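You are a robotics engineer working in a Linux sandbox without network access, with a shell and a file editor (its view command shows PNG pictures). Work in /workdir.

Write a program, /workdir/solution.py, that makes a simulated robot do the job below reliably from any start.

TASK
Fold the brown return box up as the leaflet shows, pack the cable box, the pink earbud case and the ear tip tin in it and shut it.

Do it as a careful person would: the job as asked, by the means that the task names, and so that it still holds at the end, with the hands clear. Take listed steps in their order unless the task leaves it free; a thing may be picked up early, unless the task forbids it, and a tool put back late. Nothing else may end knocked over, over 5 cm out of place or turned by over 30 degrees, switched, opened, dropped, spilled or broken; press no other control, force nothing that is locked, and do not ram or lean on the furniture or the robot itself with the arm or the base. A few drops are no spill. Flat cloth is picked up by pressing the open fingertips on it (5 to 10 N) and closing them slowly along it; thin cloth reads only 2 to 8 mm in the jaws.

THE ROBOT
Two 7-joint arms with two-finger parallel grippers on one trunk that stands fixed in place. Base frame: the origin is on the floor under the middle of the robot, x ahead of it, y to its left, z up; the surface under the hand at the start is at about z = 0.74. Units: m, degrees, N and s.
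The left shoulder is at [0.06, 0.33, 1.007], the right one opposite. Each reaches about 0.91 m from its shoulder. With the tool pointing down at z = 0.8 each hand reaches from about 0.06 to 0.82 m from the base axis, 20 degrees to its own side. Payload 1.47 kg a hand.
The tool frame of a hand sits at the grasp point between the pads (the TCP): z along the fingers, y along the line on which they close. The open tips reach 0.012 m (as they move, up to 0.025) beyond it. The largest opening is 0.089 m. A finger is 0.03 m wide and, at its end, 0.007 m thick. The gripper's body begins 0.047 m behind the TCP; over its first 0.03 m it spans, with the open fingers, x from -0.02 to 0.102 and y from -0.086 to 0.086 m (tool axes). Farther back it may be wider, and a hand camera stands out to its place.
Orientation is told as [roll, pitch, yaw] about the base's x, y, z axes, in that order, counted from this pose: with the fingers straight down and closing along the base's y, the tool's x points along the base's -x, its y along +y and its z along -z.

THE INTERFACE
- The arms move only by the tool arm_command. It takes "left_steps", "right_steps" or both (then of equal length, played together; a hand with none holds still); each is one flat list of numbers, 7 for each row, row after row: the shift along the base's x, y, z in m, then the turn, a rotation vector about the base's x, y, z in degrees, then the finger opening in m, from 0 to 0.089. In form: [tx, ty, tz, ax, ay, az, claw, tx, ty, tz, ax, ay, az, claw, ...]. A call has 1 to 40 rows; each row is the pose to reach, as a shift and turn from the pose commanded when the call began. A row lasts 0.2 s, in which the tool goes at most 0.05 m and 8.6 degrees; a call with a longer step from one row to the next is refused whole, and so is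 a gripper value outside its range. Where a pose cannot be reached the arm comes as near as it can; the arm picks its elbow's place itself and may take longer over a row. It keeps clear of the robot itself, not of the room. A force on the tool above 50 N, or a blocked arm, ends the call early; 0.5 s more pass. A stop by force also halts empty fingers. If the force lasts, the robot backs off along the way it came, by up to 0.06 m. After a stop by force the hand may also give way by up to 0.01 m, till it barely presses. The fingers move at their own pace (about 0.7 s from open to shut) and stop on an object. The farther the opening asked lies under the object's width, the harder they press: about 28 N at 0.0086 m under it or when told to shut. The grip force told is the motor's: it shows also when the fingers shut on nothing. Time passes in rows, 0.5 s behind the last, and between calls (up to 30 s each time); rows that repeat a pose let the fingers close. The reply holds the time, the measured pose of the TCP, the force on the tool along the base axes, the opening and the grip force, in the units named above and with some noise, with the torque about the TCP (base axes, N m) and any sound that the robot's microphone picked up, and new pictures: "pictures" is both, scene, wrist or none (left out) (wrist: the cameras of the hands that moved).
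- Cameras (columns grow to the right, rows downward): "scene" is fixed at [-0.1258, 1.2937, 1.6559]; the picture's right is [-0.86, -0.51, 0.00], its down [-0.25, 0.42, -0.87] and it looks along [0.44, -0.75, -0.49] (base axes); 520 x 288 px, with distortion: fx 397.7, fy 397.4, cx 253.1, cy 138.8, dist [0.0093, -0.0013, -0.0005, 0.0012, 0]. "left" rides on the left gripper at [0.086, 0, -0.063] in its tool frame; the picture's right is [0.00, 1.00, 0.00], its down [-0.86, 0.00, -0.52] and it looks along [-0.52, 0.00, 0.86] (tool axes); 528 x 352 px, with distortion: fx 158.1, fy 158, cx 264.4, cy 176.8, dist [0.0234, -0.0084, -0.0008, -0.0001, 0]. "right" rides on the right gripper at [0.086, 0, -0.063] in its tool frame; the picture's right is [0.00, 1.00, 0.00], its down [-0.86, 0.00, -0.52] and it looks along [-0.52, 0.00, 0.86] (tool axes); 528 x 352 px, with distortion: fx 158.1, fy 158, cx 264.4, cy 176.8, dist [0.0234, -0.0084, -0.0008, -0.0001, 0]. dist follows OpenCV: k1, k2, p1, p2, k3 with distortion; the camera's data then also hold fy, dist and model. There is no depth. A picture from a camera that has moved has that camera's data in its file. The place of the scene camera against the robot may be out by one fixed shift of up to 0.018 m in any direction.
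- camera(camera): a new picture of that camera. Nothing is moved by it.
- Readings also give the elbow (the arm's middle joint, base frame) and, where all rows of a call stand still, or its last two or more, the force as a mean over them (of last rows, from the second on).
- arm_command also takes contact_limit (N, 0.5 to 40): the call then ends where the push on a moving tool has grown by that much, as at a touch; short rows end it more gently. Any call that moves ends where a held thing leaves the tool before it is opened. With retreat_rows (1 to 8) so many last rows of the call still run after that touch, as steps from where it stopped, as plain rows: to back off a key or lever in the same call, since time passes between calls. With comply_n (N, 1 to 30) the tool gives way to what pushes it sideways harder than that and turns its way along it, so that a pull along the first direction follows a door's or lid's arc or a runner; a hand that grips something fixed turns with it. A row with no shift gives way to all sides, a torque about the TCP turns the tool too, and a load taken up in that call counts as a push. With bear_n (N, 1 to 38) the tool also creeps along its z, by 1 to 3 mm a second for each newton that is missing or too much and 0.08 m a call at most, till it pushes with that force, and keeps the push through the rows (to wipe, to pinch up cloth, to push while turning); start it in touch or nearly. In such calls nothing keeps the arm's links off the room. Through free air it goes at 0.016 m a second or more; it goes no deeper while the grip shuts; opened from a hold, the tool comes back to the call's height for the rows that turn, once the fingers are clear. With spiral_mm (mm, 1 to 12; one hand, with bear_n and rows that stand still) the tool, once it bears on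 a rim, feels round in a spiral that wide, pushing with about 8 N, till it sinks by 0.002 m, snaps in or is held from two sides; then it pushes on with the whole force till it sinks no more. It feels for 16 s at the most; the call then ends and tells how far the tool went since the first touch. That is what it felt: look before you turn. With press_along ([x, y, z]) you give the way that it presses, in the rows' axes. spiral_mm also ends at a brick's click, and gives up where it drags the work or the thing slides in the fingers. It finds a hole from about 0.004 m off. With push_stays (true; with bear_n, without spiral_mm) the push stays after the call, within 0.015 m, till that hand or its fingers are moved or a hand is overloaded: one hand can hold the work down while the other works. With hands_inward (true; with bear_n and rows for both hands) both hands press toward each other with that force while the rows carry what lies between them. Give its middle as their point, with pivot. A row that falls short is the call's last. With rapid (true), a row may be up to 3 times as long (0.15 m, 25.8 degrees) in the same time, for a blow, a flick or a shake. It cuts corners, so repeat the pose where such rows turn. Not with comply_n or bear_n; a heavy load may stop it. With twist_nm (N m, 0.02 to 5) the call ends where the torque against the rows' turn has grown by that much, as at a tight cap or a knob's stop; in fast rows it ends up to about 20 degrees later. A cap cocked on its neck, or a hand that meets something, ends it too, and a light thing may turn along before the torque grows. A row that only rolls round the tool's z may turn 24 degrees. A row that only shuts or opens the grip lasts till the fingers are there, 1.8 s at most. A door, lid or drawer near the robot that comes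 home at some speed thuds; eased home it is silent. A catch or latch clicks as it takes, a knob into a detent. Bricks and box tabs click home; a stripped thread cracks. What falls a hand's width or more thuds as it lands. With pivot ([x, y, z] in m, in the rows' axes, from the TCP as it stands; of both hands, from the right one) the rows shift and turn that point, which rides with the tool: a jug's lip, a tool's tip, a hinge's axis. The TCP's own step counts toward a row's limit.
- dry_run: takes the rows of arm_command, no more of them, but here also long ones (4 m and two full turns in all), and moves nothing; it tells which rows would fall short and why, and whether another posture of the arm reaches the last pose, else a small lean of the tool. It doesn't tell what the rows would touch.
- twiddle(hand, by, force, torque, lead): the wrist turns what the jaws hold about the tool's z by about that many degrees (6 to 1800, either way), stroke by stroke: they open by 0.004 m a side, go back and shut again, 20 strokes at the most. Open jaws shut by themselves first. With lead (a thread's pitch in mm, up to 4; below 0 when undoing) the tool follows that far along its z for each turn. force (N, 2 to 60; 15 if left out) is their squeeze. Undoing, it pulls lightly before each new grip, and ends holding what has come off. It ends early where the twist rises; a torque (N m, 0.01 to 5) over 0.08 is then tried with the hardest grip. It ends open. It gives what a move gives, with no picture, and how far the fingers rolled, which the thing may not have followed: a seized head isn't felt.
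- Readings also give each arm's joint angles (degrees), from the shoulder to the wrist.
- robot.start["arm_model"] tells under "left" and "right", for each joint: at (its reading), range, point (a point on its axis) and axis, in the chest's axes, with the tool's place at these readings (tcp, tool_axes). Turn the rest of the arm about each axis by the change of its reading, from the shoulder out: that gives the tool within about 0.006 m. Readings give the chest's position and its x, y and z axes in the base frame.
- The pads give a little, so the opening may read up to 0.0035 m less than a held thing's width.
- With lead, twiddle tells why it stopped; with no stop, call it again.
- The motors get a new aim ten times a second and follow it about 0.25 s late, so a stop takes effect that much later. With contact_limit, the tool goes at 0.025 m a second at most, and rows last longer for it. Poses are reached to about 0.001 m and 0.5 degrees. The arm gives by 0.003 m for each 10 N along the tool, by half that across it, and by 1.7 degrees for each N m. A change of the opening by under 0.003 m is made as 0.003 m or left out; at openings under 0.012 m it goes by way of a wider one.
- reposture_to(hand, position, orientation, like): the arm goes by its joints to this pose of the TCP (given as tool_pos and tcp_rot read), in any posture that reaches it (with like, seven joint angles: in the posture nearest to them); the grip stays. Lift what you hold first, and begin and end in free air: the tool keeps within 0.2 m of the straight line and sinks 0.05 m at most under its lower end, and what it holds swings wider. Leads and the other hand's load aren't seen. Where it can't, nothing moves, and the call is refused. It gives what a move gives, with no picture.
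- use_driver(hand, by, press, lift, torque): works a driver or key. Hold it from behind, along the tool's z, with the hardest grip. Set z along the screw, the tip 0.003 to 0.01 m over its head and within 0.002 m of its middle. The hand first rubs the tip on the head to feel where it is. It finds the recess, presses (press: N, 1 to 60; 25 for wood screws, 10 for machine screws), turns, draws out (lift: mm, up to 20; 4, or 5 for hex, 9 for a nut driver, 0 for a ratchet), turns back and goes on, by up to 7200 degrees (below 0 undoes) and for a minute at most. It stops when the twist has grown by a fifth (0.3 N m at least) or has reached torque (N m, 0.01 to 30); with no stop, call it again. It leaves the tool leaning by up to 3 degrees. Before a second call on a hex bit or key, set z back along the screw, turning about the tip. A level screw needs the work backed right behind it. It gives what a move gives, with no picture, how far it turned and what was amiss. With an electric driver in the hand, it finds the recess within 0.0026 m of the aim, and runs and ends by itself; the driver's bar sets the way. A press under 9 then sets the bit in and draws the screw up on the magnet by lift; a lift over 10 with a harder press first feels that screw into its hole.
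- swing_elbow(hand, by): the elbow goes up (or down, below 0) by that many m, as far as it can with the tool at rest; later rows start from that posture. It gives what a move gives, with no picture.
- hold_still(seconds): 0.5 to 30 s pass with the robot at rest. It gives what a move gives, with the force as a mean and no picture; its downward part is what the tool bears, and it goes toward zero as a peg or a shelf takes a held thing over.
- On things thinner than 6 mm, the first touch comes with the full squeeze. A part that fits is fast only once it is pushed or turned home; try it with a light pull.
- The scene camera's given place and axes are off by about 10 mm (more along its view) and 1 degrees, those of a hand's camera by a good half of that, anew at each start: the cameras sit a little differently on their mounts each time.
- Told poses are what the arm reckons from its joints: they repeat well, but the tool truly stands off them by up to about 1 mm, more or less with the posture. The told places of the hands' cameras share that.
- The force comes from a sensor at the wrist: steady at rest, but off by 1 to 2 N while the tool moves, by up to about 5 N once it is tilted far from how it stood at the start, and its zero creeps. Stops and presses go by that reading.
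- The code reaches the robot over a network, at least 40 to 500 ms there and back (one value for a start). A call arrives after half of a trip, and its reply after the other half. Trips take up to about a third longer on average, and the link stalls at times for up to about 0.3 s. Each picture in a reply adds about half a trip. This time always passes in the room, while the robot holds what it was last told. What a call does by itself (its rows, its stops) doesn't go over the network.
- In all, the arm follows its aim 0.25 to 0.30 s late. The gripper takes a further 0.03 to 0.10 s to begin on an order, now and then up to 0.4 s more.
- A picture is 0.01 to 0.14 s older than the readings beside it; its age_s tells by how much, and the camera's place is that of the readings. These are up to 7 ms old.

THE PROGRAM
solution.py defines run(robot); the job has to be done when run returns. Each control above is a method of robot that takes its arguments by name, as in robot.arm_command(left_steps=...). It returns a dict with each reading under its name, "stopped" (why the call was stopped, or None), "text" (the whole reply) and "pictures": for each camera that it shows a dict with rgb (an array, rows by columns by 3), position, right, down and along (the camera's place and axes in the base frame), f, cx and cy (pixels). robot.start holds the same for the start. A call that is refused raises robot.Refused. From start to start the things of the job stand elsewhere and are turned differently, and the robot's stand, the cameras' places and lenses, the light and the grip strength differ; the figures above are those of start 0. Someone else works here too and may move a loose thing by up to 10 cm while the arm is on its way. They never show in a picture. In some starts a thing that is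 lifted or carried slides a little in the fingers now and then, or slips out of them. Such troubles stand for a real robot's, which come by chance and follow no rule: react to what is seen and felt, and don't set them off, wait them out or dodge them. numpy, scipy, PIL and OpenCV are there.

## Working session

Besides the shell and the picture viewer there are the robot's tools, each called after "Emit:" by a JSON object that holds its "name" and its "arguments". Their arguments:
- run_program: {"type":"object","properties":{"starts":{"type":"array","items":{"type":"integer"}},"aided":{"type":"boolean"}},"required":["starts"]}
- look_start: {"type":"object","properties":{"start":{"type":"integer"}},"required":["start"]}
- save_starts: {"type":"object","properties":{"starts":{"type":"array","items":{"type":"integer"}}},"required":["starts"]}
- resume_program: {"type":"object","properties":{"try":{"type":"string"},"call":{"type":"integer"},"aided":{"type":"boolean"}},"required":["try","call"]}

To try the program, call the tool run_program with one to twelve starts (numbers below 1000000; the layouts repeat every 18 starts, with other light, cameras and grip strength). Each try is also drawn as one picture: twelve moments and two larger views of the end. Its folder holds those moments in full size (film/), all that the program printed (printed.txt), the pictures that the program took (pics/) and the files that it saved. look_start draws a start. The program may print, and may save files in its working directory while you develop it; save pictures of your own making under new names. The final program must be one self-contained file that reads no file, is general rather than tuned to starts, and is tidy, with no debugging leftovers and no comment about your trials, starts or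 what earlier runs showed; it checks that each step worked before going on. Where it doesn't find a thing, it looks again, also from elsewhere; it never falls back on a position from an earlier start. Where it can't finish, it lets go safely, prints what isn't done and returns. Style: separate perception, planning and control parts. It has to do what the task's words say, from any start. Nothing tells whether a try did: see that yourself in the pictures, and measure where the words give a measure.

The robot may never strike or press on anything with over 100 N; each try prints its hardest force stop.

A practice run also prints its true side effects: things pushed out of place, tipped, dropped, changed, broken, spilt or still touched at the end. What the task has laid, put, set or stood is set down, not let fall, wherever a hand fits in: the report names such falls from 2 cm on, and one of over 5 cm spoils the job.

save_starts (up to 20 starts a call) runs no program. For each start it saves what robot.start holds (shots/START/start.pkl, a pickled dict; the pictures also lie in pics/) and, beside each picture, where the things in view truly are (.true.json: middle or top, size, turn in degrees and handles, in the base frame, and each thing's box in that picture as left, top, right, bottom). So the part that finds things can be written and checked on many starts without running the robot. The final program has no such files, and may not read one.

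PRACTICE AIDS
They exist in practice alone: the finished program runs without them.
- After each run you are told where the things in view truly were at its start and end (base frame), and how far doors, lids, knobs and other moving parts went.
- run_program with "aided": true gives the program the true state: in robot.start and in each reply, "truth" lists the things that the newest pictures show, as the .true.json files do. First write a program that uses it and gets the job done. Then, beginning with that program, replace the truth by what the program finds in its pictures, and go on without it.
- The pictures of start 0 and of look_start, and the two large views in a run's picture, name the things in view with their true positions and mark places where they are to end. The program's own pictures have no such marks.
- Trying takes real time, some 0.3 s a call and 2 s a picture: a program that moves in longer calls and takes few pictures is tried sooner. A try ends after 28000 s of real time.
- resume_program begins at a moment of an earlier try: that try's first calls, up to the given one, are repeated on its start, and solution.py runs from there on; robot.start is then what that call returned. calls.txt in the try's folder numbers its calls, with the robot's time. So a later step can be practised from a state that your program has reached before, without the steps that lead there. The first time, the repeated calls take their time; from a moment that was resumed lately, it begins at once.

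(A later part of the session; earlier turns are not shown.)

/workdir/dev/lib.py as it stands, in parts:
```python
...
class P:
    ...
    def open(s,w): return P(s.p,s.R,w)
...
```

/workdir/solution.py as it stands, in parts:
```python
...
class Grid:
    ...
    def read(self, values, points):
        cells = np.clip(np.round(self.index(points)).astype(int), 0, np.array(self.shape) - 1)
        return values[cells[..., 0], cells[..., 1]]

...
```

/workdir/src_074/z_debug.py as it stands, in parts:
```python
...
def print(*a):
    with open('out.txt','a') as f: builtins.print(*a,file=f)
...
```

View /workdir/v/ends.png

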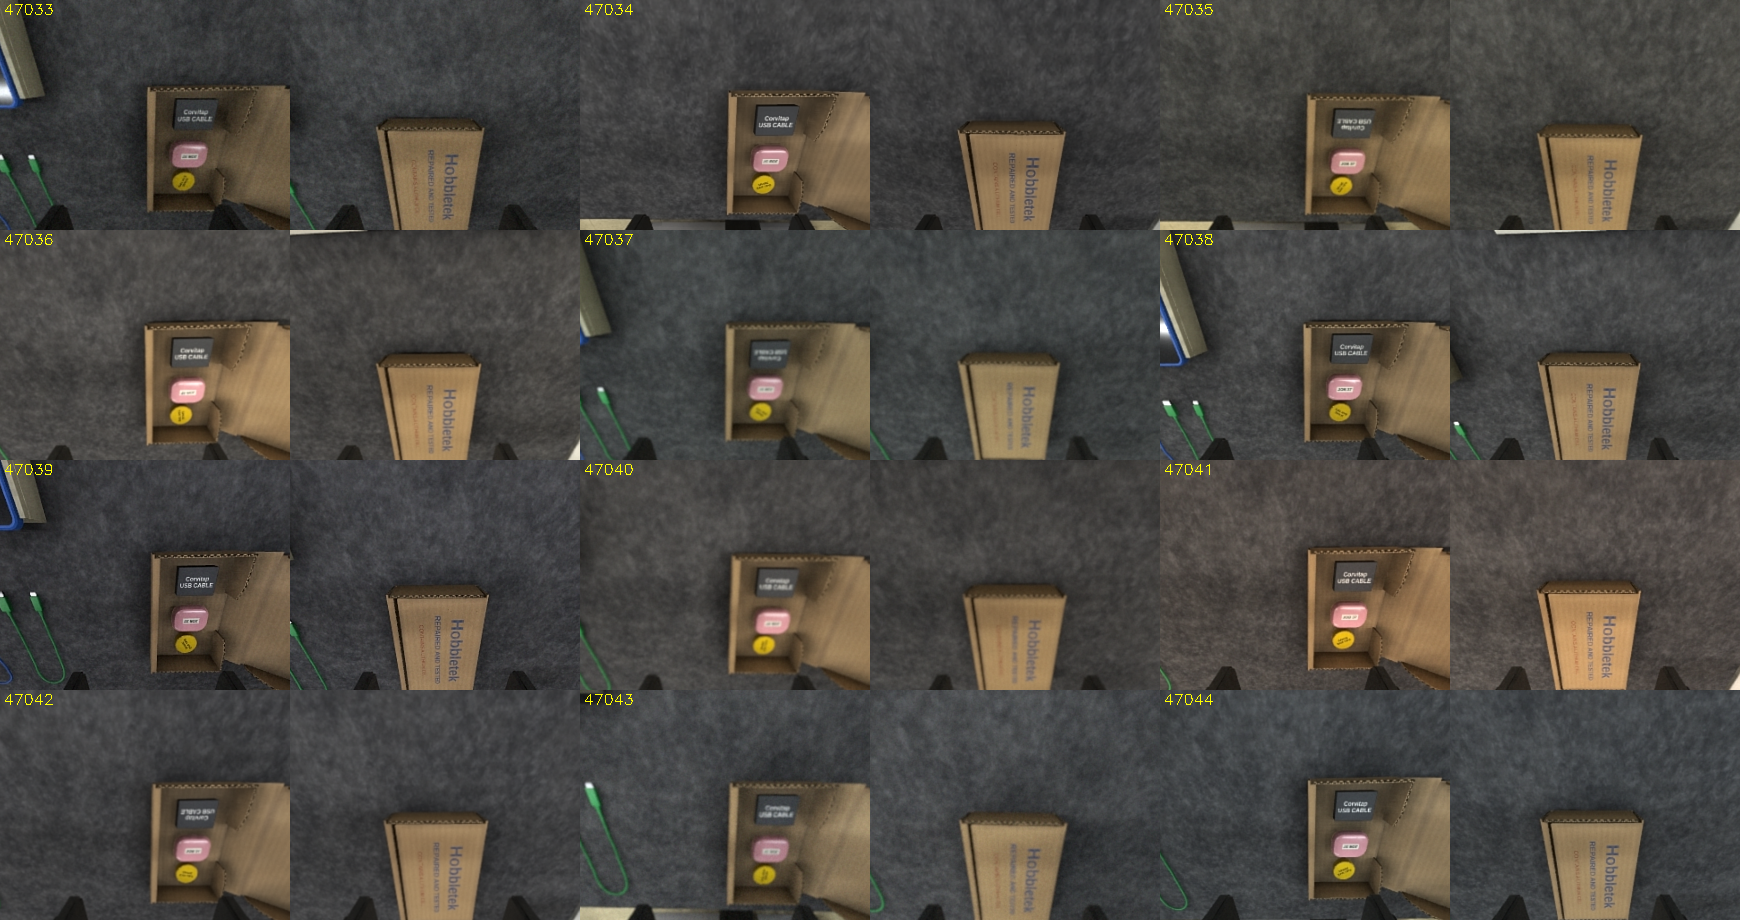

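```bash
cd /workdir && cat dev/where.py; cat dev/mont.py; head -30 runs/075_start47035/calls.txt | cut -c1-200; ls runs/075_start47035/pics | head -40
```

```text
"where.py run pic... : where the things are in these pictures (uncalibrated)"
import sys,json,cv2,numpy as np
exec(''.join(open(f'/workdir/src/{n}.py').read() for n in ('a_geometry','b_perception')))
def view(run,name):
    p=json.load(open(f'{run}/pics/{name}.json')); p['rgb']=cv2.imread(f'{run}/pics/{name}.png')[...,::-1]
    h=name.split('_')[1]
    return View(p,h,np.array([[0,0,5000,1.]]),{x:np.zeros(6) for x in HANDS})
if __name__=='__main__':
  for n in sys.argv[2:]:
    v=view(sys.argv[1],n)
    print(n,[(t.name,round(f.x),round(f.y),round(f.yaw)) for t in THINGS if (f:=find_thing([v],t))])
"mont.py run cols name... -> v/f.png"
import sys,cv2,numpy as np
run,c=sys.argv[1],int(sys.argv[2]); T=[]
for f in sys.argv[3:]:
    im=cv2.imread(f'{run}/pics/{f}.png'); cv2.putText(im,f,(3,14),0,0.5,(0,255,255),1); T.append(im)
while len(T)%c: T.append(np.zeros_like(T[0]))
cv2.imwrite('v/f.png',np.vstack([np.hstack(T[i:i+c]) for i in range(0,len(T),c)]))
1 4.7 s reposture_to
2 6.0 s hold_still
3 10.0 s reposture_to
4 11.3 s hold_still
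5 13.6 s arm_command
6 13.8 s camera
7 14.4 s camera
8 18.6 s arm_command
9 18.9 s camera
10 19.4 s camera
11 31.7 s arm_command
12 35.2 s arm_command
13 35.5 s camera
14 37.2 s arm_command
15 40.7 s arm_command
16 43.0 s arm_command
17 44.7 s arm_command
18 48.0 s arm_command
19 49.6 s arm_command
20 52.1 s arm_command
21 53.8 s arm_command
22 55.5 s arm_command
23 57.2 s arm_command
24 60.7 s arm_command
25 62.0 s arm_command
26 62.3 s camera
27 63.9 s arm_command
28 67.4 s arm_command
29 69.4 s arm_command
30 70.7 s arm_command
000_left.json
000_left.png
000_right.json
000_right.png
000_scene.json
000_scene.png
008_left.json
008_left.png
009_right.json
009_right.png
012_left.json
012_left.png
013_right.json
013_right.png
017_right.json
017_right.png
035_right.json
035_right.png
047_left.json
047_left.png
048_right.json
048_right.png
055_right.json
055_right.png
073_right.json
073_right.png
080_right.json
080_right.png
100_right.json
100_right.png
107_left.json
107_left.png
113_left.json
113_left.png
133_left.json
133_left.png
139_right.json
139_right.png
152_right.json
152_right.png
```

```bash
cd /workdir && cat src/e_job.py
```

```text
# ======================================================================================
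# The job
# ======================================================================================

def doubt(panel, angles):
    return [{panel: float(angle)} for angle in angles]


def panel_doubt(panel):
    return doubt(panel, range(0, 95, 9))


def ear_doubt(side, end):
    return doubt(f"{side} {end} ear", range(-45, 100, 9))


def side_doubts(side):
    return [panel_doubt(f"{side} side"), ear_doubt(side, "front"), ear_doubt(side, "back")]


def walls(front, top, inner):
    return {"front wall": front, "wall top": top, "inner wall": inner}


def tray(tipped, back_wall):
    return {"tipped": tipped, "back wall": back_wall}


def lid(back_wall, top, flap=55):
    return {"back wall": back_wall, "lid": top, "flap": flap}


UPRIGHT_DOUBTS = [doubt(f"{side} side", (72, 80, 88)) for side in HANDS]
LATCHED = walls(90, 82, 98)
STRAIGHT_WALL = [walls(0, 0, 0), walls(0, 4, 11), walls(0, 10, 4), walls(25, 11, 4), walls(44, 11, 4)]
BENT_WALL = [walls(front, *rest) for front in (15, 30, 45, 60) for rest in ((25, 30), (42, 45), (52, 62))]
TRAY_DOUBT = [tray(a, 0) for a in (28, 34, 40, 46)] + [tray(0, a) for a in (0, 25, 33, 41, 50)]
TRAY_LOOKOUT = hover(0, 20, -90, 180)
OPEN_LID = doubt("back wall", (25, 33, 41, 50))
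BENT_LID = [lid(40, 0), lid(50, 15), lid(50, 48), lid(70, 48), lid(84, 62, 70), lid(85, 78, 93), lid(87, 92, 90)]
SHUT = {**BENT_LID[-1], "left wing": 90, "right wing": 90}


class Job:
    """The steps of the leaflet and the packing, each with its check."""

    def __init__(self, robot):
        self.arms = Arms(robot)
        self.box = self.site = self.desk = self.free = self.holding = None
        self.crosswise = False
        self.things, self.packed, self.lost, self.bumps = {}, set(), set(), []

    def steps(self):
        return [("find the box and the things", self.survey),
                ("raise the right side", partial(self.raise_side, "right")),
                ("raise the left side", partial(self.raise_side, "left")),
                ("lay the box crosswise", self.lay_crosswise),
                ("fold the back ears in", partial(self.fold_ears, "back")),
                ("fold the front ears in", partial(self.fold_ears, "front")),
                ("raise the front wall", self.raise_front_wall),
                ("lock the inner wall", self.lock_inner_wall),
                ("crease the back wall", self.tip_tray),
                ("fold the left wing", partial(self.fold_wing, "left")),
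                ("fold the right wing", partial(self.fold_wing, "right")),
                ("fold the flap", self.fold_flap),
                ("raise the back wall", self.lower_tray),
                *((f"pack the {name}", partial(self.pack, name)) for name in PACKING),
                ("shut the lid", self.shut_lid)]

    def attempt(self, name, step, tries=6):
        for count in range(tries):
            try:
                if count:
                    self.withdraw()
                    self.look_around()
                step()
                return True
            except (Trouble, ValueError) as trouble:
                print(f"{name}: {trouble}")
        return False

    # ---- moving in the box's axes

    def go(self, hand, path, **options):
        return self.arms.move({hand: [self.box.pose(pose) for pose in path]}, **options)

    def go_both(self, left, right, **options):
        """Both hands get rows, so that one that only presses keeps its push."""
        paths = {hand: [self.box.pose(pose) for pose in path] or [self.arms.aim[hand]]
                 for hand, path in zip(HANDS, (left, right))}
        self.arms.move(paths, **options)

    def travel_height(self):
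        return max(165.0, max(face[..., 2].max() for face in self.box.faces().values()) + 75)

    def travel(self, hand, pose):
        if self.arms.twisted(hand):
            self.go_home(hand)
        self.arms.travel(hand, pose, self.travel_height())

    def fly(self, hand, pose):
        self.travel(hand, self.box.pose(pose))

    def go_home(self, hand, *busy):
        pose = home(hand, self.box.y, self.arms.aim[OTHER[hand]].p[1], *busy)
        twisted = self.arms.twisted(hand)
        self.arms.travel(hand, pose, self.travel_height())
        if twisted or self.arms.twisted(hand):
            self.arms.move({hand: [pose + 80 * Z]})
            self.arms.unwind(hand, pose + 80 * Z)

    def release(self):
        if self.holding:
            hand, self.holding = self.holding[0], None
            self.go_home(hand)

    def withdraw(self):
        """Let go of whatever the jaws hold and take both hands away."""
        self.holding = None
        for hand in sorted(HANDS, key=lambda hand: -self.arms.pose(hand).p[2]):
            self.arms.let_go(hand)
            self.arms.move({hand: [self.arms.aim[hand] + max(120 - self.arms.aim[hand].p[2], 10) * Z]}, pace=20)
        if self.box:
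            for hand in HANDS:
                self.go_home(hand)

    # ---- looking

    def sweep_views(self):
        """Pairs of pictures of the desk, each from other places."""
        for x, y, yaw in ((560, 165, 180), (480, 185, 90), (440, 230, 180), (520, 260, 135), (420, 150, 200)):
            self.arms.move({hand: transit(hand, self.arms.aim[hand], hover(x, s * y - 15, s * yaw, 270), 0)
                            for hand, s in SIGN.items()})
            yield [self.arms.look(hand) for hand in HANDS]

    def survey(self):
        """Find the blank and the things, learn how the cameras sit, and plan where to work."""
        pictures = self.arms.reply["pictures"]
        views = [self.arms.view(hand, pictures[hand]) for hand in HANDS if hand in pictures]
        for hand in HANDS:
            self.arms.unwind(hand, hover(430, 240 * SIGN[hand], 180, 280))
        for pair in self.sweep_views():
            views = views[-4:] + pair
            if len(views) < 6:
                continue
            guess = search_box(views, Box(500, 0, 0), np.arange(0, 360, 5))
            box, quality = fit_box(views, guess, calibrate=True, spans=(10, 6, 3, 2.5))
            for view in views:
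                view.mask_robot()
            things = [find_thing(views, thing) for thing in THINGS]
            if quality > 0.8 and all(things):
                self.box, self.things = box, {thing.name: thing for thing in things}
                self.desk = DeskMap(views, box, things)
                self.site = choose_site(self.desk)
                self.free = keep_free(box, self.site, sides_done=False)
                return
        raise Trouble("they are not all in sight")

    def look_around(self):
        """Find the box and the things again, wherever they have got to."""
        if self.box is None:
            return
        self.lost, best = set(self.things) - self.packed, (self.box, 0.45)
        for pair in self.sweep_views():
            fits = [locate_box(view, self.box, []) for view in pair]
            best = max(best, *fits, key=lambda fit: fit[1])
            self.note_things(pair, 450)
            if best[1] > 0.6 and not self.lost:
                break
        if best[0].offset(self.box) > 35:
            self.box = best[0]
        for hand in HANDS:
            self.go_home(hand)

    def sight(self, views, thing, within):
        """A thing as these pictures show it, not too far from where it was.

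        Against the card of the tray the cable box is found by its shape as well, in case its print is hidden."""
        def possible(foot):
            distance = np.linalg.norm(foot - thing.foot)
            return distance < 25 or (distance < within and not self.desk.taken(foot))

        found = find_thing(views, thing, possible)
        if found is None and thing.name == CABLE_BOX.name and self.box.fold("back wall") > 10:
            return find_thing(views, thing, self.box.has_in_tray, by_print=False)
        return found

    def note_things(self, views, within=130):
        """Follow things that have moved."""
        for name, thing in self.things.items():
            found = self.sight(views, thing, 130 if name in self.packed else within)
            if found:
                self.lost.discard(name)
                self.things[name] = found if np.linalg.norm(found.foot - thing.foot) > 12 else thing

    def observe(self, hand, *doubts):
        """Look at the box from where the hand is; gives how far it was from where it was known."""
        view = self.arms.look(hand)
        box, quality = locate_box(view, self.box, doubts)
        if quality < 0.45:
            raise Trouble("the box does not look as it should")
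        moved, self.box = self.box.offset(box), box
        self.note_things([view])
        return moved

    def inspect(self, hand, lookout, *doubts):
        for _ in range(3):
            self.fly(hand, lookout)
            if self.observe(hand, *doubts) < 20:
                return
        raise Trouble("the box does not stay where it is")

    def expect(self, panel, least):
        if self.box.fold(panel) < least:
            raise Trouble(f"the {panel} stands at {self.box.fold(panel):.0f} degrees only")

    # ---- making room and holding the box down

    def in_the_way(self):
        return [name for name, thing in self.things.items()
                if self.free is not None and DESK_GRID.read(self.free, thing.hull()).min() < 4]

    def clear_things(self):
        for _ in range(6):
            if not self.in_the_way():
                return
            self.release()
            self.park(self.in_the_way()[0], self.free)
        raise Trouble("things are in the way")

    def restore_order(self):
        """Take things out of the way, and put the box back if it has been pushed off its site."""
        self.clear_things()
        if self.crosswise and self.box.offset(self.site) > 45 and self.box.fold("tipped") < 10:
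            self.lay_crosswise()

    def prepare(self, hand, lookout, hold, *doubts):
        """Have the other hand hold the box down, and see the box from this one."""
        other = OTHER[hand]
        for _ in range(4):
            self.restore_order()
            if self.holding != (other, *hold.p):
                self.release()
                self.go_home(hand)
                self.fly(other, hold + 70 * Z)
                self.fly(hand, lookout)
                if self.observe(hand, *doubts) > 12 or self.in_the_way():
                    self.go_home(hand)
                    self.go_home(other)
                    continue
                self.holding = (other, *hold.p)
                self.go(other, way_down(hold, self.box), pace=20, rest=0)
                self.arms.press(other, self.box.pose(hold))
            self.fly(hand, lookout)
            if self.observe(hand, *doubts) < 12 and not self.in_the_way():
                return
            self.go_home(hand)
            self.release()
        raise Trouble("the box does not stay where it is")

    # ---- folding

    def push_on(self, hand, crease):
        return self.arms.force(hand) @ self.box.axes @ crease.way

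    def curl_edge(self, hand, crease, top=40):
        """Feel for the desk and the panel's edge and curl it up.  Gives the crease as felt."""
        self.fly(hand, crease.at_edge(7) + 70 * Z)
        rise = self.arms.feel_desk(hand, self.box.pose(crease.at_edge(7)))
        crease = crease.shifted((rise - 0.5) * Z)
        self.go(hand, [crease.at_edge(2), crease.at_edge(-4.5)], pace=1.5, rest=2)
        pose, aim = self.arms.pose(hand), self.arms.aim[hand]
        held_back = (pose.p - aim.p) @ self.box.axes @ crease.way + (pose.opening - aim.opening) / 2
        crease = crease.shifted((held_back - 4.5) * crease.way)
        compliance = give(hand, self.box, crease.hinge)
        self.go(hand, crease.curl(compliance, 0), pace=2, rest=2)
        missing = crease.PUSH - self.push_on(hand, crease)
        deeper = crease.shifted(-0.8 * np.clip(missing, -3, 5) * crease.way)
        self.go(hand, deeper.curl(compliance, 0) * 2 + deeper.curl(compliance, top), pace=3, rest=2)
        caught = self.push_on(hand, crease) > 4
        self.go(hand, crease.let_go(), pace=6)
        if not caught:
            raise Trouble("the finger slid off the edge")
        return crease

    def fold_panel(self, hand, panel, crease, top, lean, dwell, spread=False):
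        """Fold a panel over and hold it there for `dwell` seconds, so that the crease sets."""
        if self.box.fold(panel) < 17:
            crease = self.curl_edge(hand, crease)
        else:
            self.fly(hand, crease.let_go()[-1] + 70 * Z)
            self.go(hand, crease.let_go()[-1:], pace=20)
        if not self.go(hand, crease.hook(), pace=4, rest=0, contact_limit=8.0):
            raise Trouble(f"the finger did not get under the {panel}")
        self.go(hand, crease.fold_over(top, lean), pace=7, rest=2)
        self.arms.wait(0.4 * dwell)
        self.arms.make_up(hand, 0.4)
        self.arms.wait(0.6 * dwell)
        self.go(hand, crease.leave(top, lean, spread), pace=12, rest=0)
        self.box = self.box.folded({panel: top / 2})

    def raise_side(self, side):
        lookout, panel = hover(60, 160 * SIGN[side], 180), f"{side} side"
        self.free = keep_free(self.box, self.site, sides_done=False)
        if side == "left" and choose_side_place(self.box, self.site) is not self.box:
            self.carry_box(choose_side_place(self.box, self.site))
        self.prepare(side, lookout, side_holder(OTHER[side], self.box), panel_doubt(panel))
        self.fold_panel(side, panel, SIDES[side], 165, 12, dwell=7, spread=True)
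        self.inspect(side, lookout, *side_doubts(side))
        self.expect(panel, 60)

    def carry_box(self, goal):
        """Take the blank by its right side and lay it down elsewhere."""
        lookout = hover(60, -130, 180)
        self.clear_things()
        self.release()
        self.go_home("left")
        self.inspect("right", lookout, *side_doubts("right"))
        if self.box.offset(goal) < 20:
            return
        if self.in_the_way():
            raise Trouble("a thing has been put in the way")
        lean = np.clip(90 - self.box.fold("right side"), 4, 25)
        self.fly("right", side_grip(lean, 44) + 70 * Z)
        if not self.go("right", [side_grip(lean, 44)], pace=20, contact_limit=10.0):
            raise Trouble("a finger met the side")
        self.arms.squeeze("right", 0)
        if not self.arms.grips("right", CARD, 2):
            raise Trouble("the jaws missed the side")
        lifted = side_grip(25, 0) + 30 * Z
        self.go("right", [lifted], pace=10, turn=4, carrying=True)
        places = box_way(self.box, goal)
        try:
            self.arms.move({"right": [place.pose(lifted) for place in places]}, pace=18, turn=6, carrying=True)
        finally:
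            self.box = nearest_place(places, lifted, self.arms.pose("right"))
        self.go("right", [side_grip(6, 0) + 12 * Z], pace=10, turn=4, rest=0, carrying=True)
< truncated lines 340-409 >
...elf.holding = None
        self.inspect("right", hover(20, 20, -90), BENT_WALL + [LATCHED])
        self.expect("inner wall", 80)
        self.box = self.box.folded(LATCHED)

    def pinch_walls(self):
        """Squeeze the inner wall home, drawing it up so that its tabs ride over the floor."""
        self.go("left", [wall_pinch(*row) for row in ((31, 12), (31, 5), (24, 5), (18, 6), (10, 8))], pace=3)
        for height in (9, 11, 13, 15):
            self.go("left", [wall_pinch(0, height)], rest=2)
            if 7 < self.arms.pose("left").opening < 10.8:
                return True
        return False

    def grip_front_wall(self, height):
        tipped = self.box.fold("tipped")
        astride = wall_grip(height, tipped, 40)
        self.fly("right", astride - 65 * astride.axes[:, 2])
        if not self.go("right", [astride], pace=20, contact_limit=10.0):
            raise Trouble("a finger met the front wall")
        self.arms.squeeze("right", 0)
        if not self.arms.grips("right", 9.5, 3):
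            raise Trouble("the jaws missed the front wall")

    def swing_tray(self, height, start, end):
        path = [wall_grip(height, angle, 0) for angle in np.linspace(start, end, int(abs(end - start) / 10) + 2)]
        self.go("right", path, pace=15, turn=6, carrying=True)

    def let_tray_go(self, height, tipped):
        self.arms.squeeze("right", 34)
        astride = wall_grip(height, tipped, 34)
        self.go("right", [astride - 60 * astride.axes[:, 2]], pace=20, rest=0)

    def tip_tray(self):
        """Crease the back wall by tipping the tray over it, and leave the lid lying flat."""
        lookout = hover(20, 20, -90)
        self.restore_order()
        self.inspect("right", lookout, TRAY_DOUBT)
        self.grip_front_wall(18)
        self.swing_tray(18, self.box.fold("tipped"), 91)
        self.arms.wait(2.0)
        self.swing_tray(18, 91, 38)
        self.let_tray_go(18, 38)
        self.box = self.box.folded(tray(38, 0))
        self.inspect("right", hover(60, 20, -90, 170), TRAY_DOUBT)
        self.expect("tipped", 25)
        self.box = self.box.folded({"back wall": 0})

    def hold_lid(self, lookout, panel):
        doubts = [panel_doubt(panel)] if self.holding else [TRAY_DOUBT, panel_doubt(panel)]
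        self.prepare("right", lookout, LID_HOLDER, *doubts)
        self.box = self.box.folded(tray(38, 0))

    def fold_wing(self, side):
        lookout, panel = hover(260, 110 * SIGN[side], 180), f"{side} wing"
        self.hold_lid(lookout, panel)
        self.fold_panel("right", panel, WINGS[side], 165, 12, dwell=2.5)
        self.inspect("right", lookout, panel_doubt(panel))
        self.expect(panel, 65)

    def fold_flap(self):
        lookout = hover(310, 20, -90)
        self.hold_lid(lookout, "flap")
        self.fold_panel("right", "flap", FLAP, 104, 30, dwell=1.5)
        self.inspect("right", lookout, panel_doubt("flap"))
        self.expect("flap", 32)

    def lower_tray(self):
        """Set the tray back on its floor, which lifts the back wall and the lid."""
        lookout = hover(20, 20, -90, 180)
        self.go_home("right")
        self.release()
        self.free = None
        self.inspect("right", lookout, TRAY_DOUBT)
        if self.box.fold("tipped") > 10:
            self.grip_front_wall(26)
            self.swing_tray(26, self.box.fold("tipped"), 0)
            self.let_tray_go(26, 0)
            self.box = self.box.folded(tray(0, 35))
            self.inspect("right", lookout, TRAY_DOUBT)
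        self.expect("back wall", 15)
        self.box = self.box.folded({"tipped": 0})

    # ---- handling the things

    def obstacles(self, name):
        """What to keep clear of when gripping a thing, including what the hand has met where it lies now."""
        bumps = [pose for foot, pose in self.bumps if np.linalg.norm(foot - self.things[name].foot) < 15]
        return Obstacles(self.desk, self.box, [thing for thing in self.things.values() if thing.name != name], bumps)

    def sight_closely(self, hand, thing, above):
        """Look at a thing from a pose above it and, since glare can hide it, from both sides of that."""
        self.travel(hand, above)
        found = self.sight([self.arms.look(hand)], thing, 150)
        for side in (1, -1):
            if found is None:
                self.travel(hand, above + 80 * side * above.axes[:, 1] + (self.travel_height() - above.p[2]) * Z)
                found = self.sight([self.arms.look(hand)], thing, 150)
                self.travel(hand, above)
        if found is None:
            raise Trouble(f"the {thing.name} is not where it was")
        return found

    def pick(self, hand, name, spans, leans=(0,)):
        """Look at a thing from close by and grip it.  Gives the hand's pose and the span between the jaws."""
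        for _ in range(4):
            thing = self.things[name]
            grip, span = choose_grip(hand, thing, self.obstacles(name), spans, leans)
            self.go_home(OTHER[hand], thing.y)
            found = self.things[name] = self.sight_closely(hand, thing, grip.opened(WIDE) + 82 * Z)
            turn = 0 if thing.round else wrap(found.yaw - thing.yaw, period=180)
            if np.linalg.norm(found.foot - thing.foot) < 15 and abs(turn) < 20:
                grip = grip.turned(spin(Z, turn), thing.foot) + (found.foot - thing.foot)
                return self.close_on(hand, name, grip, span), span
        raise Trouble(f"the {name} does not stay where it is")

    def close_on(self, hand, name, grip, span, tolerance=4.5):
        self.arms.move({hand: [grip + 60 * Z]}, pace=25)
        if not self.arms.move({hand: [grip]}, pace=5, contact_limit=5.0):
            self.bumps.append((self.things[name].foot, self.arms.pose(hand)))
            raise Trouble(f"the hand met something on its way to the {name}")
        self.arms.squeeze(hand, span - 9)
        if not self.arms.grips(hand, span, tolerance):
            raise Trouble(f"the jaws missed the {name}")
        return grip.opened(span - 9)

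    def put(self, hand, name, way, pose, span, depth=8.0):
        """Carry a thing along a way and set it down; gives how far above the pose it stood."""
        try:
            self.arms.move({hand: way}, pace=25, carrying=True)
            if not self.arms.grips(hand, span, 4.5):
                raise Trouble(f"the {name} slipped out of the jaws")
            rise = self.arms.set_down(hand, pose, depth)
        finally:
            self.things[name] = held_thing(self.things[name], self.arms.pose(hand), span)
        self.arms.squeeze(hand, span + 7)
        self.arms.move({hand: [self.arms.aim[hand] - 50 * pose.axes[:, 2]]}, pace=15, rest=0)
        return rise

    def park(self, name, free):
        """Move a thing to where it is out of the way, and in plain reach."""
        thing = self.things[name]
        others = [other for other in self.things.values() if other is not thing]
        hands = [hand for hand in HANDS if in_plain_reach(hand, thing.foot)] or [nearer_hand(thing.foot)]
        hand, _ = choose_parking(hands, thing, others, self.desk, free)
        grip, span = self.pick(hand, name, (thing.width, thing.length), leans=(0, -25, 25))
        thing = self.things[name]
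        _, spot = choose_parking([hand], thing, others, self.desk, free, wrist(grip) - thing.foot)
        there = grip + (spot - thing.foot)
        self.go_home(OTHER[hand], thing.y, spot[1])
        self.put(hand, name, way_across(hand, grip, there, Obstacles(self.desk, self.box, [])), there, span)

    def look_into_tray(self, hand):
        self.go_home(OTHER[hand])
        self.inspect(hand, TRAY_LOOKOUT, OPEN_LID)

    def sight_block(self, view, thing, top=None):
        """A thing that has fallen and may stand on any side; `top` is its height, once that has been felt."""
        if thing.name != CABLE_BOX.name:
            return find_block(view, thing, lambda point: not self.desk.taken(point), top or 40)
        blocks = [block for block in thing.stances() if top is None or abs(block.height - top) < 14]
        return find_block(view, thing, self.box.has_in_tray, top or 40) or find_plain(view, blocks, self.desk)

    def look_down_on(self, hand, name):
        """Find a fallen thing however it lies.  Gives a picture taken from straight above it."""
        last_seen = self.things[name]
        for dx, dy in ((0, 0), (70, 0), (-70, 0), (0, 70), (0, -70)):
            thing = last_seen.at(last_seen.x + dx, last_seen.y + dy, 0)
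            for _ in range(3):
                self.fly(hand, overhead(self.box, thing.foot))
                view = self.arms.look(hand)
                found = self.sight([view], thing, 150) or self.sight_block(view, thing)
                if found is None:
                    break
                centred = np.hypot(found.x - thing.x, found.y - thing.y) < 15
                thing = self.things[name] = thing.at(found.x, found.y, found.yaw)
                if centred:
                    return view
        raise Trouble(f"the {name} is not where it was")

    def retrieve(self, hand, name):
        """Grip a fallen thing at the height at which it is felt; one on edge is laid flat in the tray first.

        Gives the hand's pose and the span, or None for a thing that lies packed where the jaws cannot get at it."""
        for _ in range(3):
            view = self.look_down_on(hand, name)
            thing, obstacles = self.things[name], self.obstacles(name)
            touch = choose_touch(hand, thing, self.box, obstacles)
            self.travel(hand, touch + 70 * Z)
            top = self.arms.feel_top(hand, touch)
            shape = (self.sight([view], replace(thing, z=max(top - thing.height, 0)), 25)
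                     or self.sight_block(view, thing, top))
            if shape is None:
                raise Trouble(f"it is not clear how the {name} lies")
            flat = (shape.length, shape.width) == (thing.length, thing.width)
            shifts = (0,) if flat else (0, 11, -11)
            grip, span = choose_grip(hand, shape, obstacles, (shape.width, shape.length), shifts=shifts)
            self.travel(hand, grip + 82 * Z)
            if flat and top < 45 and lies_packed(shape, self.box) and grip_gap(grip, span, obstacles) < -3:
                return None
            if flat:
                return self.close_on(hand, name, grip, span), span
            grip = self.close_on(hand, name, grip, span, tolerance=8)
            tilted = choose_tilt(hand, shape, grip, self.box, obstacles)
            height = grip.p[2] + 70 if self.box.local(shape.foot)[0] < 66 else self.travel_height()
            way = transit(hand, grip, tilted + 45 * Z, height)
            self.put(hand, name, way, tilted, self.arms.pose(hand).opening, depth=22)
            self.look_into_tray(hand)
        raise Trouble(f"the {name} does not lie flat")

    def fetch(self, name):
        """Grip a thing that lies on the desk.  Gives the hand, its pose and the span between the jaws."""
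        hand = nearer_hand(self.things[name].foot)
        if not lies_handy(hand, self.things[name], self.box, self.obstacles(name)):
            self.park(name, keep_free(self.box, self.box, sides_done=True))
            hand = nearer_hand(self.things[name].foot)
        return hand, self.pick(hand, name, PACKING[name][2:])

    def pack(self, name):
        self.packed.discard(name)
        hand = nearer_hand(self.things[name].foot)
        self.look_into_tray(hand)
        if name in self.lost or self.box.has_in_tray(self.things[name].foot, 45):
            hold = self.retrieve(hand, name)
        else:
            hand, hold = self.fetch(name)
        if hold:
            self.lay_in_tray(hand, name, *hold)
        self.packed.add(name)

    def lay_in_tray(self, hand, name, grip, span):
        way, slot = way_into_tray(hand, self.things[name], grip, span, self.box, self.obstacles(name))
        rise = self.put(hand, name, way, slot, span)
        self.look_into_tray(hand)
        if rise + self.things[name].height > 44 or not lies_packed(self.things[name], self.box):
            raise Trouble(f"the {name} does not lie well in the tray")

    # ---- shutting

    def shut_lid(self):
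        """The right hand swings the lid over; the left one steadies the tray, then tucks the flap in."""
        tried = "lid" in self.box.folds
        self.go_home("right")
        self.inspect("left", hover(-70, 20, -90, 180), BENT_LID if tried else OPEN_LID)
        for name in PACKING:
            if not tried and not lies_packed(self.things[name], self.box):
                self.pack(name)
                raise Trouble(f"the {name} had to be packed again")
        start = min(self.box.fold("back wall"), 60)
        seat = front_pusher(-63, 53, x=-3)
        steady = seat - give("left", self.box, seat.p) @ [-2, 0, 14]
        self.fly("left", seat + [-20, 0, 50])
        self.fly("right", under_lid(start) + [28, 0, 95])
        self.go_both([seat + 4 * Z], [under_lid(start) + 20 * X], pace=25)
        self.go_both([steady], [], pace=5, rest=2)
        self.box = self.box.folded(BENT_LID[2])
        rising = [under_lid(angle) for angle in np.linspace(start, 85, 6)]
        self.go_both([], rising + [on_lid(88).opened(70)] + [on_lid(gape) for gape in (80, 70, 62, 55)], pace=12)
        self.go_both([seat, front_pusher(-63, 53, 38, -14), front_pusher(-63, 46, 42)], [], pace=4)
        self.go_both([], [on_lid(gape) for gape in (48, 42, 35, 29, 26)], pace=4)
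        self.go_both([front_pusher(-70, 47, 42), front_pusher(-105, 60, 40), front_pusher(-108, 100)], [], pace=15)
        depth = -37 if tried else -39
        self.go_both(flap_push(26, depth), [], pace=5)
        self.go_both([front_pusher(depth - 1.5, 67.5, 24), front_pusher(-49, 66, 24)], [on_lid(20), on_lid(16)], pace=3)
        self.go_both([front_pusher(-75, 68, 28), front_pusher(-120, 110)], [], pace=12, rest=0)
        self.go_both([], [on_lid(10, 28), on_lid(4, 22), on_lid(1, 18)], pace=4, rest=2)
        borne_up = self.arms.pose("right").p[2] - self.arms.aim["right"].p[2]
        lifted = on_lid(0, 18).opened(86)
        self.go("right", [lifted + 4 * Z, lifted + [20, 0, 90]], pace=10, rest=0)
        if borne_up > 6:
            raise Trouble("the lid does not go down")
        self.go_home("right")
        self.fly("left", hover(0, 60, -90, 170))
        view = self.arms.look("left")
        box, quality = locate_box(view, self.box.folded(SHUT), [])
        if quality < 0.3 or view.stray_card(box) > 0.08:
            raise Trouble("the lid has not stayed shut")
        self.box = box


def run(robot):
    job = Job(robot)
    steps = job.steps()
    for index, (name, step) in enumerate(steps):
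        if not job.attempt(name, step):
            print("Not done:", "; ".join(name for name, _ in steps[index:]))
            break
    if not job.attempt("take the hands away", job.withdraw, tries=1):
        print("Not done: take the hands away")
```

```bash
cd /workdir && for r in runs/074_start47024 runs/074_start47030 runs/074_start47032 runs/075_start47035 runs/075_start47037 runs/075_start47039 runs/075_start47044; do echo == $r; cat $r/printed.txt; python3 dev/where.py $r $(ls $r/pics/*.png | grep -v scene | xargs -n1 basename | sed 's/.png//' | sed -n 3,14p); done
```

```text
== runs/074_start47024
raise the right side: the jaws missed the earbud case
008_left [('earbud case', 453, 226, -46), ('ear tip tin', 657, -109, 15), ('cable box', 554, -230, -160)]
009_right [('earbud case', 454, 206, 134), ('ear tip tin', 644, -107, 13), ('cable box', 548, -221, -162)]
011_left [('earbud case', 464, 221, -46)]
012_right [('ear tip tin', 644, -111, 136), ('cable box', 546, -224, -161)]
016_left [('earbud case', 459, 226, -46)]
027_left [('earbud case', 518, 304, -49), ('ear tip tin', 657, -110, 19), ('cable box', 554, -230, -160)]
028_right [('earbud case', 513, 279, 130), ('ear tip tin', 643, -106, 19), ('cable box', 548, -220, -162)]
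035_right [('ear tip tin', 651, -105, 139), ('cable box', 558, -214, -159)]
052_right [('cable box', 551, -225, -161)]
070_right [('ear tip tin', 640, -357, 20), ('cable box', 559, -352, -162)]
076_right [('ear tip tin', 640, -357, 19), ('cable box', 558, -352, -160)]
097_right [('ear tip tin', 640, -358, 80), ('cable box', 558, -352, -161)]
== runs/074_start47030
raise the right side: the jaws missed the cable box
008_left [('earbud case', 333, 247, 26), ('cable box', 490, -212, 75)]
009_right [('earbud case', 343, 243, 46), ('ear tip tin', 265, -225, 78), ('cable box', 496, -201, 78)]
012_left [('earbud case', 331, 251, 31)]
013_right [('ear tip tin', 260, -232, 149), ('cable box', 491, -206, 75)]
017_right [('ear tip tin', 266, -229, 82), ('cable box', 492, -203, 76)]
029_left [('earbud case', 333, 248, 28), ('cable box', 552, -228, 73)]
030_right [('earbud case', 343, 244, 31), ('ear tip tin', 264, -225, 75), ('cable box', 557, -215, 74)]
037_right [('cable box', 555, -217, 75)]
056_right [('ear tip tin', 264, -225, 140)]
063_right [('ear tip tin', 264, -225, 13)]
083_right [('ear tip tin', 264, -225, 13)]
090_right [('ear tip tin', 264, -224, 140)]
== runs/074_start47032
pack the cable box: the hand met something on its way to the cable box
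008_left [('earbud case', 640, 114, 4)]
009_right [('earbud case', 646, 108, 185), ('ear tip tin', 411, -334, 83)]
012_left [('earbud case', 647, 114, 4)]
013_right [('ear tip tin', 402, -332, 22), ('cable box', 725, -296, 99)]
017_left [('earbud case', 636, 115, 4)]
036_right [('ear tip tin', 419, -336, 29)]
043_right [('ear tip tin', 419, -336, 26), ('cable box', 738, -306, 96)]
066_right [('ear tip tin', 419, -336, 141)]
074_left [('earbud case', 619, 254, 4)]
080_left [('earbud case', 619, 254, 3)]
101_left [('earbud case', 619, 254, 3)]
107_right [('ear tip tin', 419, -335, 37)]
== runs/075_start47035
raise the right side: the jaws missed the cable box
008_left [('earbud case', 429, 242, -7), ('ear tip tin', 557, -176, 10), ('cable box', 681, -173, 52)]
009_right [('earbud case', 421, 254, -5), ('ear tip tin', 559, -177, 5), ('cable box', 688, -174, 53)]
012_left [('earbud case', 437, 236, -7)]
013_right [('ear tip tin', 561, -183, 84), ('cable box', 688, -180, 53)]
017_right [('ear tip tin', 553, -180, 82)]
035_right [('cable box', 678, -182, 54)]
047_left [('earbud case', 428, 242, -7), ('ear tip tin', 520, -346, 26), ('cable box', 598, -168, 51)]
048_right [('earbud case', 421, 254, -8), ('ear tip tin', 521, -360, 20), ('cable box', 601, -171, 54)]
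055_right [('cable box', 594, -178, 53)]
073_right [('ear tip tin', 513, -367, 146), ('cable box', 613, -379, 52)]
080_right [('ear tip tin', 514, -367, 80), ('cable box', 614, -378, 52)]
100_right [('ear tip tin', 513, -367, 20), ('cable box', 613, -379, 53)]
== runs/075_start47037
raise the right side: the jaws missed the ear tip tin
pack the cable box: stopped in row 40 (right hand): the held thing left the tool; the commanded pose is now the measured one
008_left [('earbud case', 333, 210, -40), ('ear tip tin', 366, -239, 27), ('cable box', 472, -243, 153)]
009_right [('earbud case', 329, 199, -38), ('ear tip tin', 360, -261, 17), ('cable box', 469, -265, 150)]
012_left [('earbud case', 337, 199, -41), ('ear tip tin', 243, 407, 37)]
013_right [('ear tip tin', 356, -257, 141), ('cable box', 463, -261, 152)]
017_left [('earbud case', 332, 206, 139)]
034_right [('ear tip tin', 359, -258, 19), ('cable box', 467, -263, 151)]
045_left [('earbud case', 329, 238, 136), ('ear tip tin', 291, -241, 25), ('cable box', 471, -243, 151)]
046_right [('earbud case', 325, 227, 139), ('ear tip tin', 285, -263, 16), ('cable box', 469, -265, 151)]
053_right [('ear tip tin', 284, -264, 20), ('cable box', 468, -267, 151)]
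071_right [('ear tip tin', 284, -262, 19)]
077_right [('ear tip tin', 284, -262, 23)]
098_right [('ear tip tin', 284, -263, 23)]
== runs/075_start47039
raise the right side: the jaws missed the earbud case
008_left [('earbud case', 404, 151, -12), ('ear tip tin', 583, -325, 14)]
009_right [('earbud case', 409, 143, -19), ('ear tip tin', 580, -331, 16), ('cable box', 448, -358, 146)]
012_left [('earbud case', 403, 156, 169)]
013_right [('ear tip tin', 580, -328, 20), ('cable box', 446, -355, 146)]
017_right [('earbud case', 404, 152, -12)]
029_left [('earbud case', 479, 138, -9), ('ear tip tin', 582, -326, 14)]
030_right [('earbud case', 482, 130, -15), ('ear tip tin', 580, -331, 25), ('cable box', 447, -358, 146)]
037_right [('earbud case', 480, 137, -10)]
057_right [('earbud case', 691, -268, -9), ('ear tip tin', 581, -330, 78), ('cable box', 452, -356, 147)]
064_right [('earbud case', 691, -268, -10), ('ear tip tin', 582, -330, 137), ('cable box', 453, -356, 146)]
084_right [('earbud case', 691, -268, -10), ('ear tip tin', 581, -330, 17), ('cable box', 453, -356, 145)]
091_left []
== runs/075_start47044
raise the right side: the jaws missed the cable box
pack the cable box: stopped in row 3 (right hand): the held thing left the tool; the commanded pose is now the measured one
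008_left [('earbud case', 434, 249, 27), ('ear tip tin', 675, -162, 15), ('cable box', 392, -261, 178)]
009_right [('earbud case', 424, 239, 31), ('ear tip tin', 666, -183, 15), ('cable box', 372, -283, 178)]
012_left [('earbud case', 432, 243, 29)]
013_right [('ear tip tin', 689, -175, 15), ('cable box', 393, -275, 175)]
017_right [('ear tip tin', 663, -183, 72)]
035_right [('cable box', 374, -281, 176)]
047_left [('earbud case', 435, 249, 27), ('ear tip tin', 699, -233, 3), ('cable box', 461, -278, 175)]
048_right [('earbud case', 424, 238, 33), ('ear tip tin', 690, -256, 141), ('cable box', 441, -301, 174)]
055_right [('cable box', 462, -295, 172)]
074_right [('ear tip tin', 693, -260, 23)]
080_right [('ear tip tin', 693, -260, 20)]
101_right [('ear tip tin', 693, -260, 23)]
```

```bash
cd /workdir && r=runs/075_start47038; echo == $r; python3 dev/where.py $r $(ls $r/pics/*.png | grep -v scene | xargs -n1 basename | sed 's/.png//' | tail -18); md5sum solution.py runs/075_start47044/solution.py runs/074_start47024/solution.py; grep -nE "open\(|pickle|truth|imwrite|imread|np\.save|np\.load|time\.sleep|import " solution.py; grep -n "print(" solution.py; grep -n "#" solution.py | grep -v "====" | cut -c1-150
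```

```text
== runs/075_start47038
337_right []
340_right []
343_right [('ear tip tin', 300, -262, 85), ('cable box', 295, -352, 85)]
352_left [('earbud case', 298, 187, 1)]
353_right [('earbud case', 292, 168, 173), ('ear tip tin', 307, -249, 23), ('cable box', 356, -335, 73)]
355_left [('earbud case', 300, 179, 1)]
356_right [('ear tip tin', 308, -265, 17), ('cable box', 356, -350, 75)]
362_right []
365_right [('ear tip tin', 306, -261, 24), ('cable box', 352, -342, 75)]
378_right [('cable box', 522, -11, 90)]
381_left [('cable box', 532, -7, 88)]
384_left [('earbud case', 294, 188, 1)]
397_left [('earbud case', 476, -2, 90), ('cable box', 536, -6, 90)]
400_right [('earbud case', 467, -7, 90), ('cable box', 524, -11, 89)]
403_right [('ear tip tin', 302, -251, 20)]
415_right [('earbud case', 467, -7, 90), ('ear tip tin', 419, -6, 91), ('cable box', 524, -10, 91)]
419_left [('earbud case', 476, -2, 92), ('ear tip tin', 426, -1, 29), ('cable box', 536, -5, 89)]
442_left []
3cba465f516764c4fc8f58f35f9a6aef  solution.py
3cba465f516764c4fc8f58f35f9a6aef  runs/075_start47044/solution.py
3cba465f516764c4fc8f58f35f9a6aef  runs/074_start47024/solution.py
7:import re
8:from dataclasses import dataclass, field, replace
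9:from functools import partial
10:from itertools import combinations, product
12:import cv2
13:import numpy as np
14:from scipy.optimize import least_squares
15:from scipy.spatial import cKDTree
16:from scipy.spatial.transform import Rotation
1533:                print(f"{name}: {trouble}")
2146:            print("Not done:", "; ".join(name for name, _ in steps[index:]))
2149:        print("Not done: take the hands away")
20:# Geometry: poses, the hands, the box and the things to pack
298:# Perception: pictures of the hand cameras in, places of the box and the things out
766:# Planning: ways for the hands, and places for the box and the things
1248:# For each thing: its place in the tray (u, v), where it lies lengthwise along u, and the span to grip it by.
1300:# Control: poses in, calls to the robot out
1456:# The job
1536:    # ---- moving in the box's axes
1581:    # ---- looking
1671:    # ---- making room and holding the box down
1715:    # ---- folding
1944:    # ---- handling the things
2098:    # ---- shutting
```

```bash
cd /workdir && ls runs | awk -F_ '{print $1}' | uniq -c | tail -22; for d in runs/06[0-9]_* runs/070_*; do s=$(grep -h -i -E "not done" $d/printed.txt | cut -c1-110); [ -n "$s" ] && echo $d "$s"; done; for n in 065 066 069 070; do echo $n slips: $(grep -l -E "left the tool|slipped" runs/${n}_*/printed.txt | wc -l); done
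```

```text
      1 052
      1 053
      8 055
     12 056
     12 057
      1 058
      1 059
      1 060
     12 061
      1 062
      1 063
      1 064
     12 065
     12 066
      1 068
     12 069
     12 070
      1 071
      1 072
      1 073
     12 074
     12 075
runs/066_start31026 Not done: pack the cable box; pack the earbud case; pack the ear tip tin; shut the lid
runs/066_start31027 Not done: raise the right side; raise the left side; lay the box crosswise; fold the back ears in; fold the fr
runs/070_start47015 Not done: pack the cable box; pack the earbud case; pack the ear tip tin; shut the lid
065 slips: 0
066 slips: 4
069 slips: 1
070 slips: 2
```

```bash
cd /workdir && for d in runs/*; do if [ -f $d/solution.py ] && ! grep -q -E "truth" $d/solution.py; then echo $d $(wc -l < $d/calls.txt) $(md5sum < $d/solution.py | cut -c1-6); fi; done | awk '{split($1,a,"_"); k=a[1]; c[k]++; m[k]=$3; l[k]=l[k]" "substr(a[2],6)} END{for(k in c) print k,c[k],m[k],l[k]}' | sort | tail -20
```

```text
runs/029 1 b0e784  12
runs/030 1 660c9c  12
runs/031 1 232d46  12
runs/034 1 6d5b4f  12
runs/035 1 6d5b4f  12
runs/036 1 17ed1d  12
runs/037 1 a917d5  12
runs/038 1 d82341  12
runs/039 1 1e146e  12
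runs/040 9 50e5e6  108 109 110 111 112 113 114 115 116
runs/047 1 7d1b23  0
runs/065 12 966c70  1008 1009 1010 1011 1012 1013 1014 1015 1016 1017 1018 1019
runs/066 12 966c70  1020 1021 1022 1023 1024 1025 31022 31023 31024 31025 31026 31027
runs/069 12 fc6534  31026 31027 47000 47001 47002 47003 47004 47005 47006 47007 47008 47009
runs/070 12 fc6534  47010 47011 47012 47013 47014 47015 47016 47017 47018 47019 47020 47021
runs/071 1 4f6745  47015
runs/072 1 00fe2c  47015
runs/073 1 1cb561  47015
runs/074 12 3cba46  47015 47022 47023 47024 47025 47026 47027 47028 47029 47030 47031 47032
runs/075 12 3cba46  47033 47034 47035 47036 47037 47038 47039 47040 47041 47042 47043 47044
```

```bash
cd /workdir && for d in runs/04[7-9]_* runs/05[0-3]* runs/058* runs/059* runs/060* runs/062* runs/063* runs/064* runs/068* runs/00[1-9]*; do echo $d calls=$(wc -l < $d/calls.txt) "$(head -1 $d/calls.txt | cut -c1-60)" "| $(tail -2 $d/printed.txt 2>/dev/null| tr '\n' ' ' | cut -c1-160)"; done 2>/dev/null; md5sum solution.py; python3 -c "import ast;ast.parse(open('/workdir/solution.py').read());print('parses')"
```

```text
runs/047_start0 calls=16 1 2.3 s reposture_to | 
runs/048_start0 calls=210 1 4.8 s reposture_to | 
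runs/049_start0 calls=218 1 4.8 s reposture_to | 
runs/050_start0 calls=221 1 4.8 s reposture_to | 
runs/051_start12 calls=369 1 4.3 s reposture_to | 
runs/051_start14 calls=337 1 4.1 s reposture_to | 
runs/051_start16 calls=220 1 4.2 s reposture_to | 
runs/051_start4 calls=396 1 4.1 s reposture_to | 
runs/052_start16 calls=206 1 4.2 s reposture_to | 
runs/053_start16 calls=318 1 4.2 s reposture_to | 
runs/058_start46 calls=470 1 4.4 s reposture_to | 
runs/059_start46 calls=477 1 4.4 s reposture_to | 
runs/060_start46 calls=476 1 4.4 s reposture_to | 
runs/062_start64 calls=631 1 4.3 s reposture_to | 
runs/063_start65 calls=389 1 4.4 s reposture_to | 
runs/064_start64 calls=465 1 4.3 s reposture_to | 
runs/068_start64 calls=763 1 4.3 s reposture_to | 
runs/002_start8 calls=14 1 3.1 s arm_command | chest position: [0.0001, -0.0001, 1.007] chest axes: [[1.0, -0.0001, 0.0], [0.0001, 1.0, 0.0], [0.0, 0.0, 1.0]] 
runs/003_start8 calls=10 1 1.9 s arm_command | [ 0.92585891 -0.047       0.98656346] [0.8755, 0.1358, 1.0195] None ['left hand out of reach, approached as far as the arm can: row 1 (row 1: the arm is stretch
runs/004_start6 calls=15 1 2.8 s arm_command | #15 !!  ['left_mean force: [0.12, 0.01, -0.56]', 'right_mean force: [-2.68, -2.57, 11.91]', 'right_still pressing with: 12'] #15 a30: L err[-0.6, 1.2, -0.8] F[-
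runs/005_start6 calls=25 1 2.5 s arm_command | #23 rel: L err[0.0, 0.3, 0.1] F[0.0, 0.0, -0.4] w0.0  | box [0, 0, 1] yaw -0 tilt 0 #25 20s:  | box [0, 0, 1] yaw -0 tilt 0 
runs/006_start6 calls=13 1 3.2 s arm_command | #11 flat: L err[0.6, 66.2, 0.6] F[0.4, 0.0, -1.1] w0.0 R err[-12.6, -80.8, 93.3] F[-0.1, 0.2, 0.1] w88.8  #12 flat:  
runs/007_start6 calls=13 1 2.4 s arm_command | #12 a20: L err[-0.2, 0.6, 0.1] F[-0.0, 0.2, -0.6] w88.8  | box [0, 0, 1] yaw -0 tilt 0 #13 a30: L err[-0.2, 0.6, -0.5] F[0.3, -0.2, -0.9] w88.8  | box [0, 0, 1]
runs/008_start6 calls=55 1 2.4 s arm_command |    145.2,0.0:F-0.1,0.2 | 142.8,0.0:F-0.1,0.1 | 141.8,0.0:F-0.0,0.1 | 140.9,0.0:F0.1,0.1 | 139.9,0.0:F0.0,0.1 | 138.7,-0.2:F-0.1,0.1 | 138.0,-0.1:F-0.1,-0.1 | 13
runs/009_start6 calls=17 1 2.5 s arm_command | #15 rel: L err[0.0, 0.1, -0.1] F[0.5, -0.2, -1.0] w88.8 LS=1 RS=1 | box [0, -2, 1] yaw -0 tilt 0 #17 20s: LS=1 RS=1 | box [0, -2, 1] yaw -0 tilt 0 
3cba465f516764c4fc8f58f35f9a6aef  solution.py
parses
```

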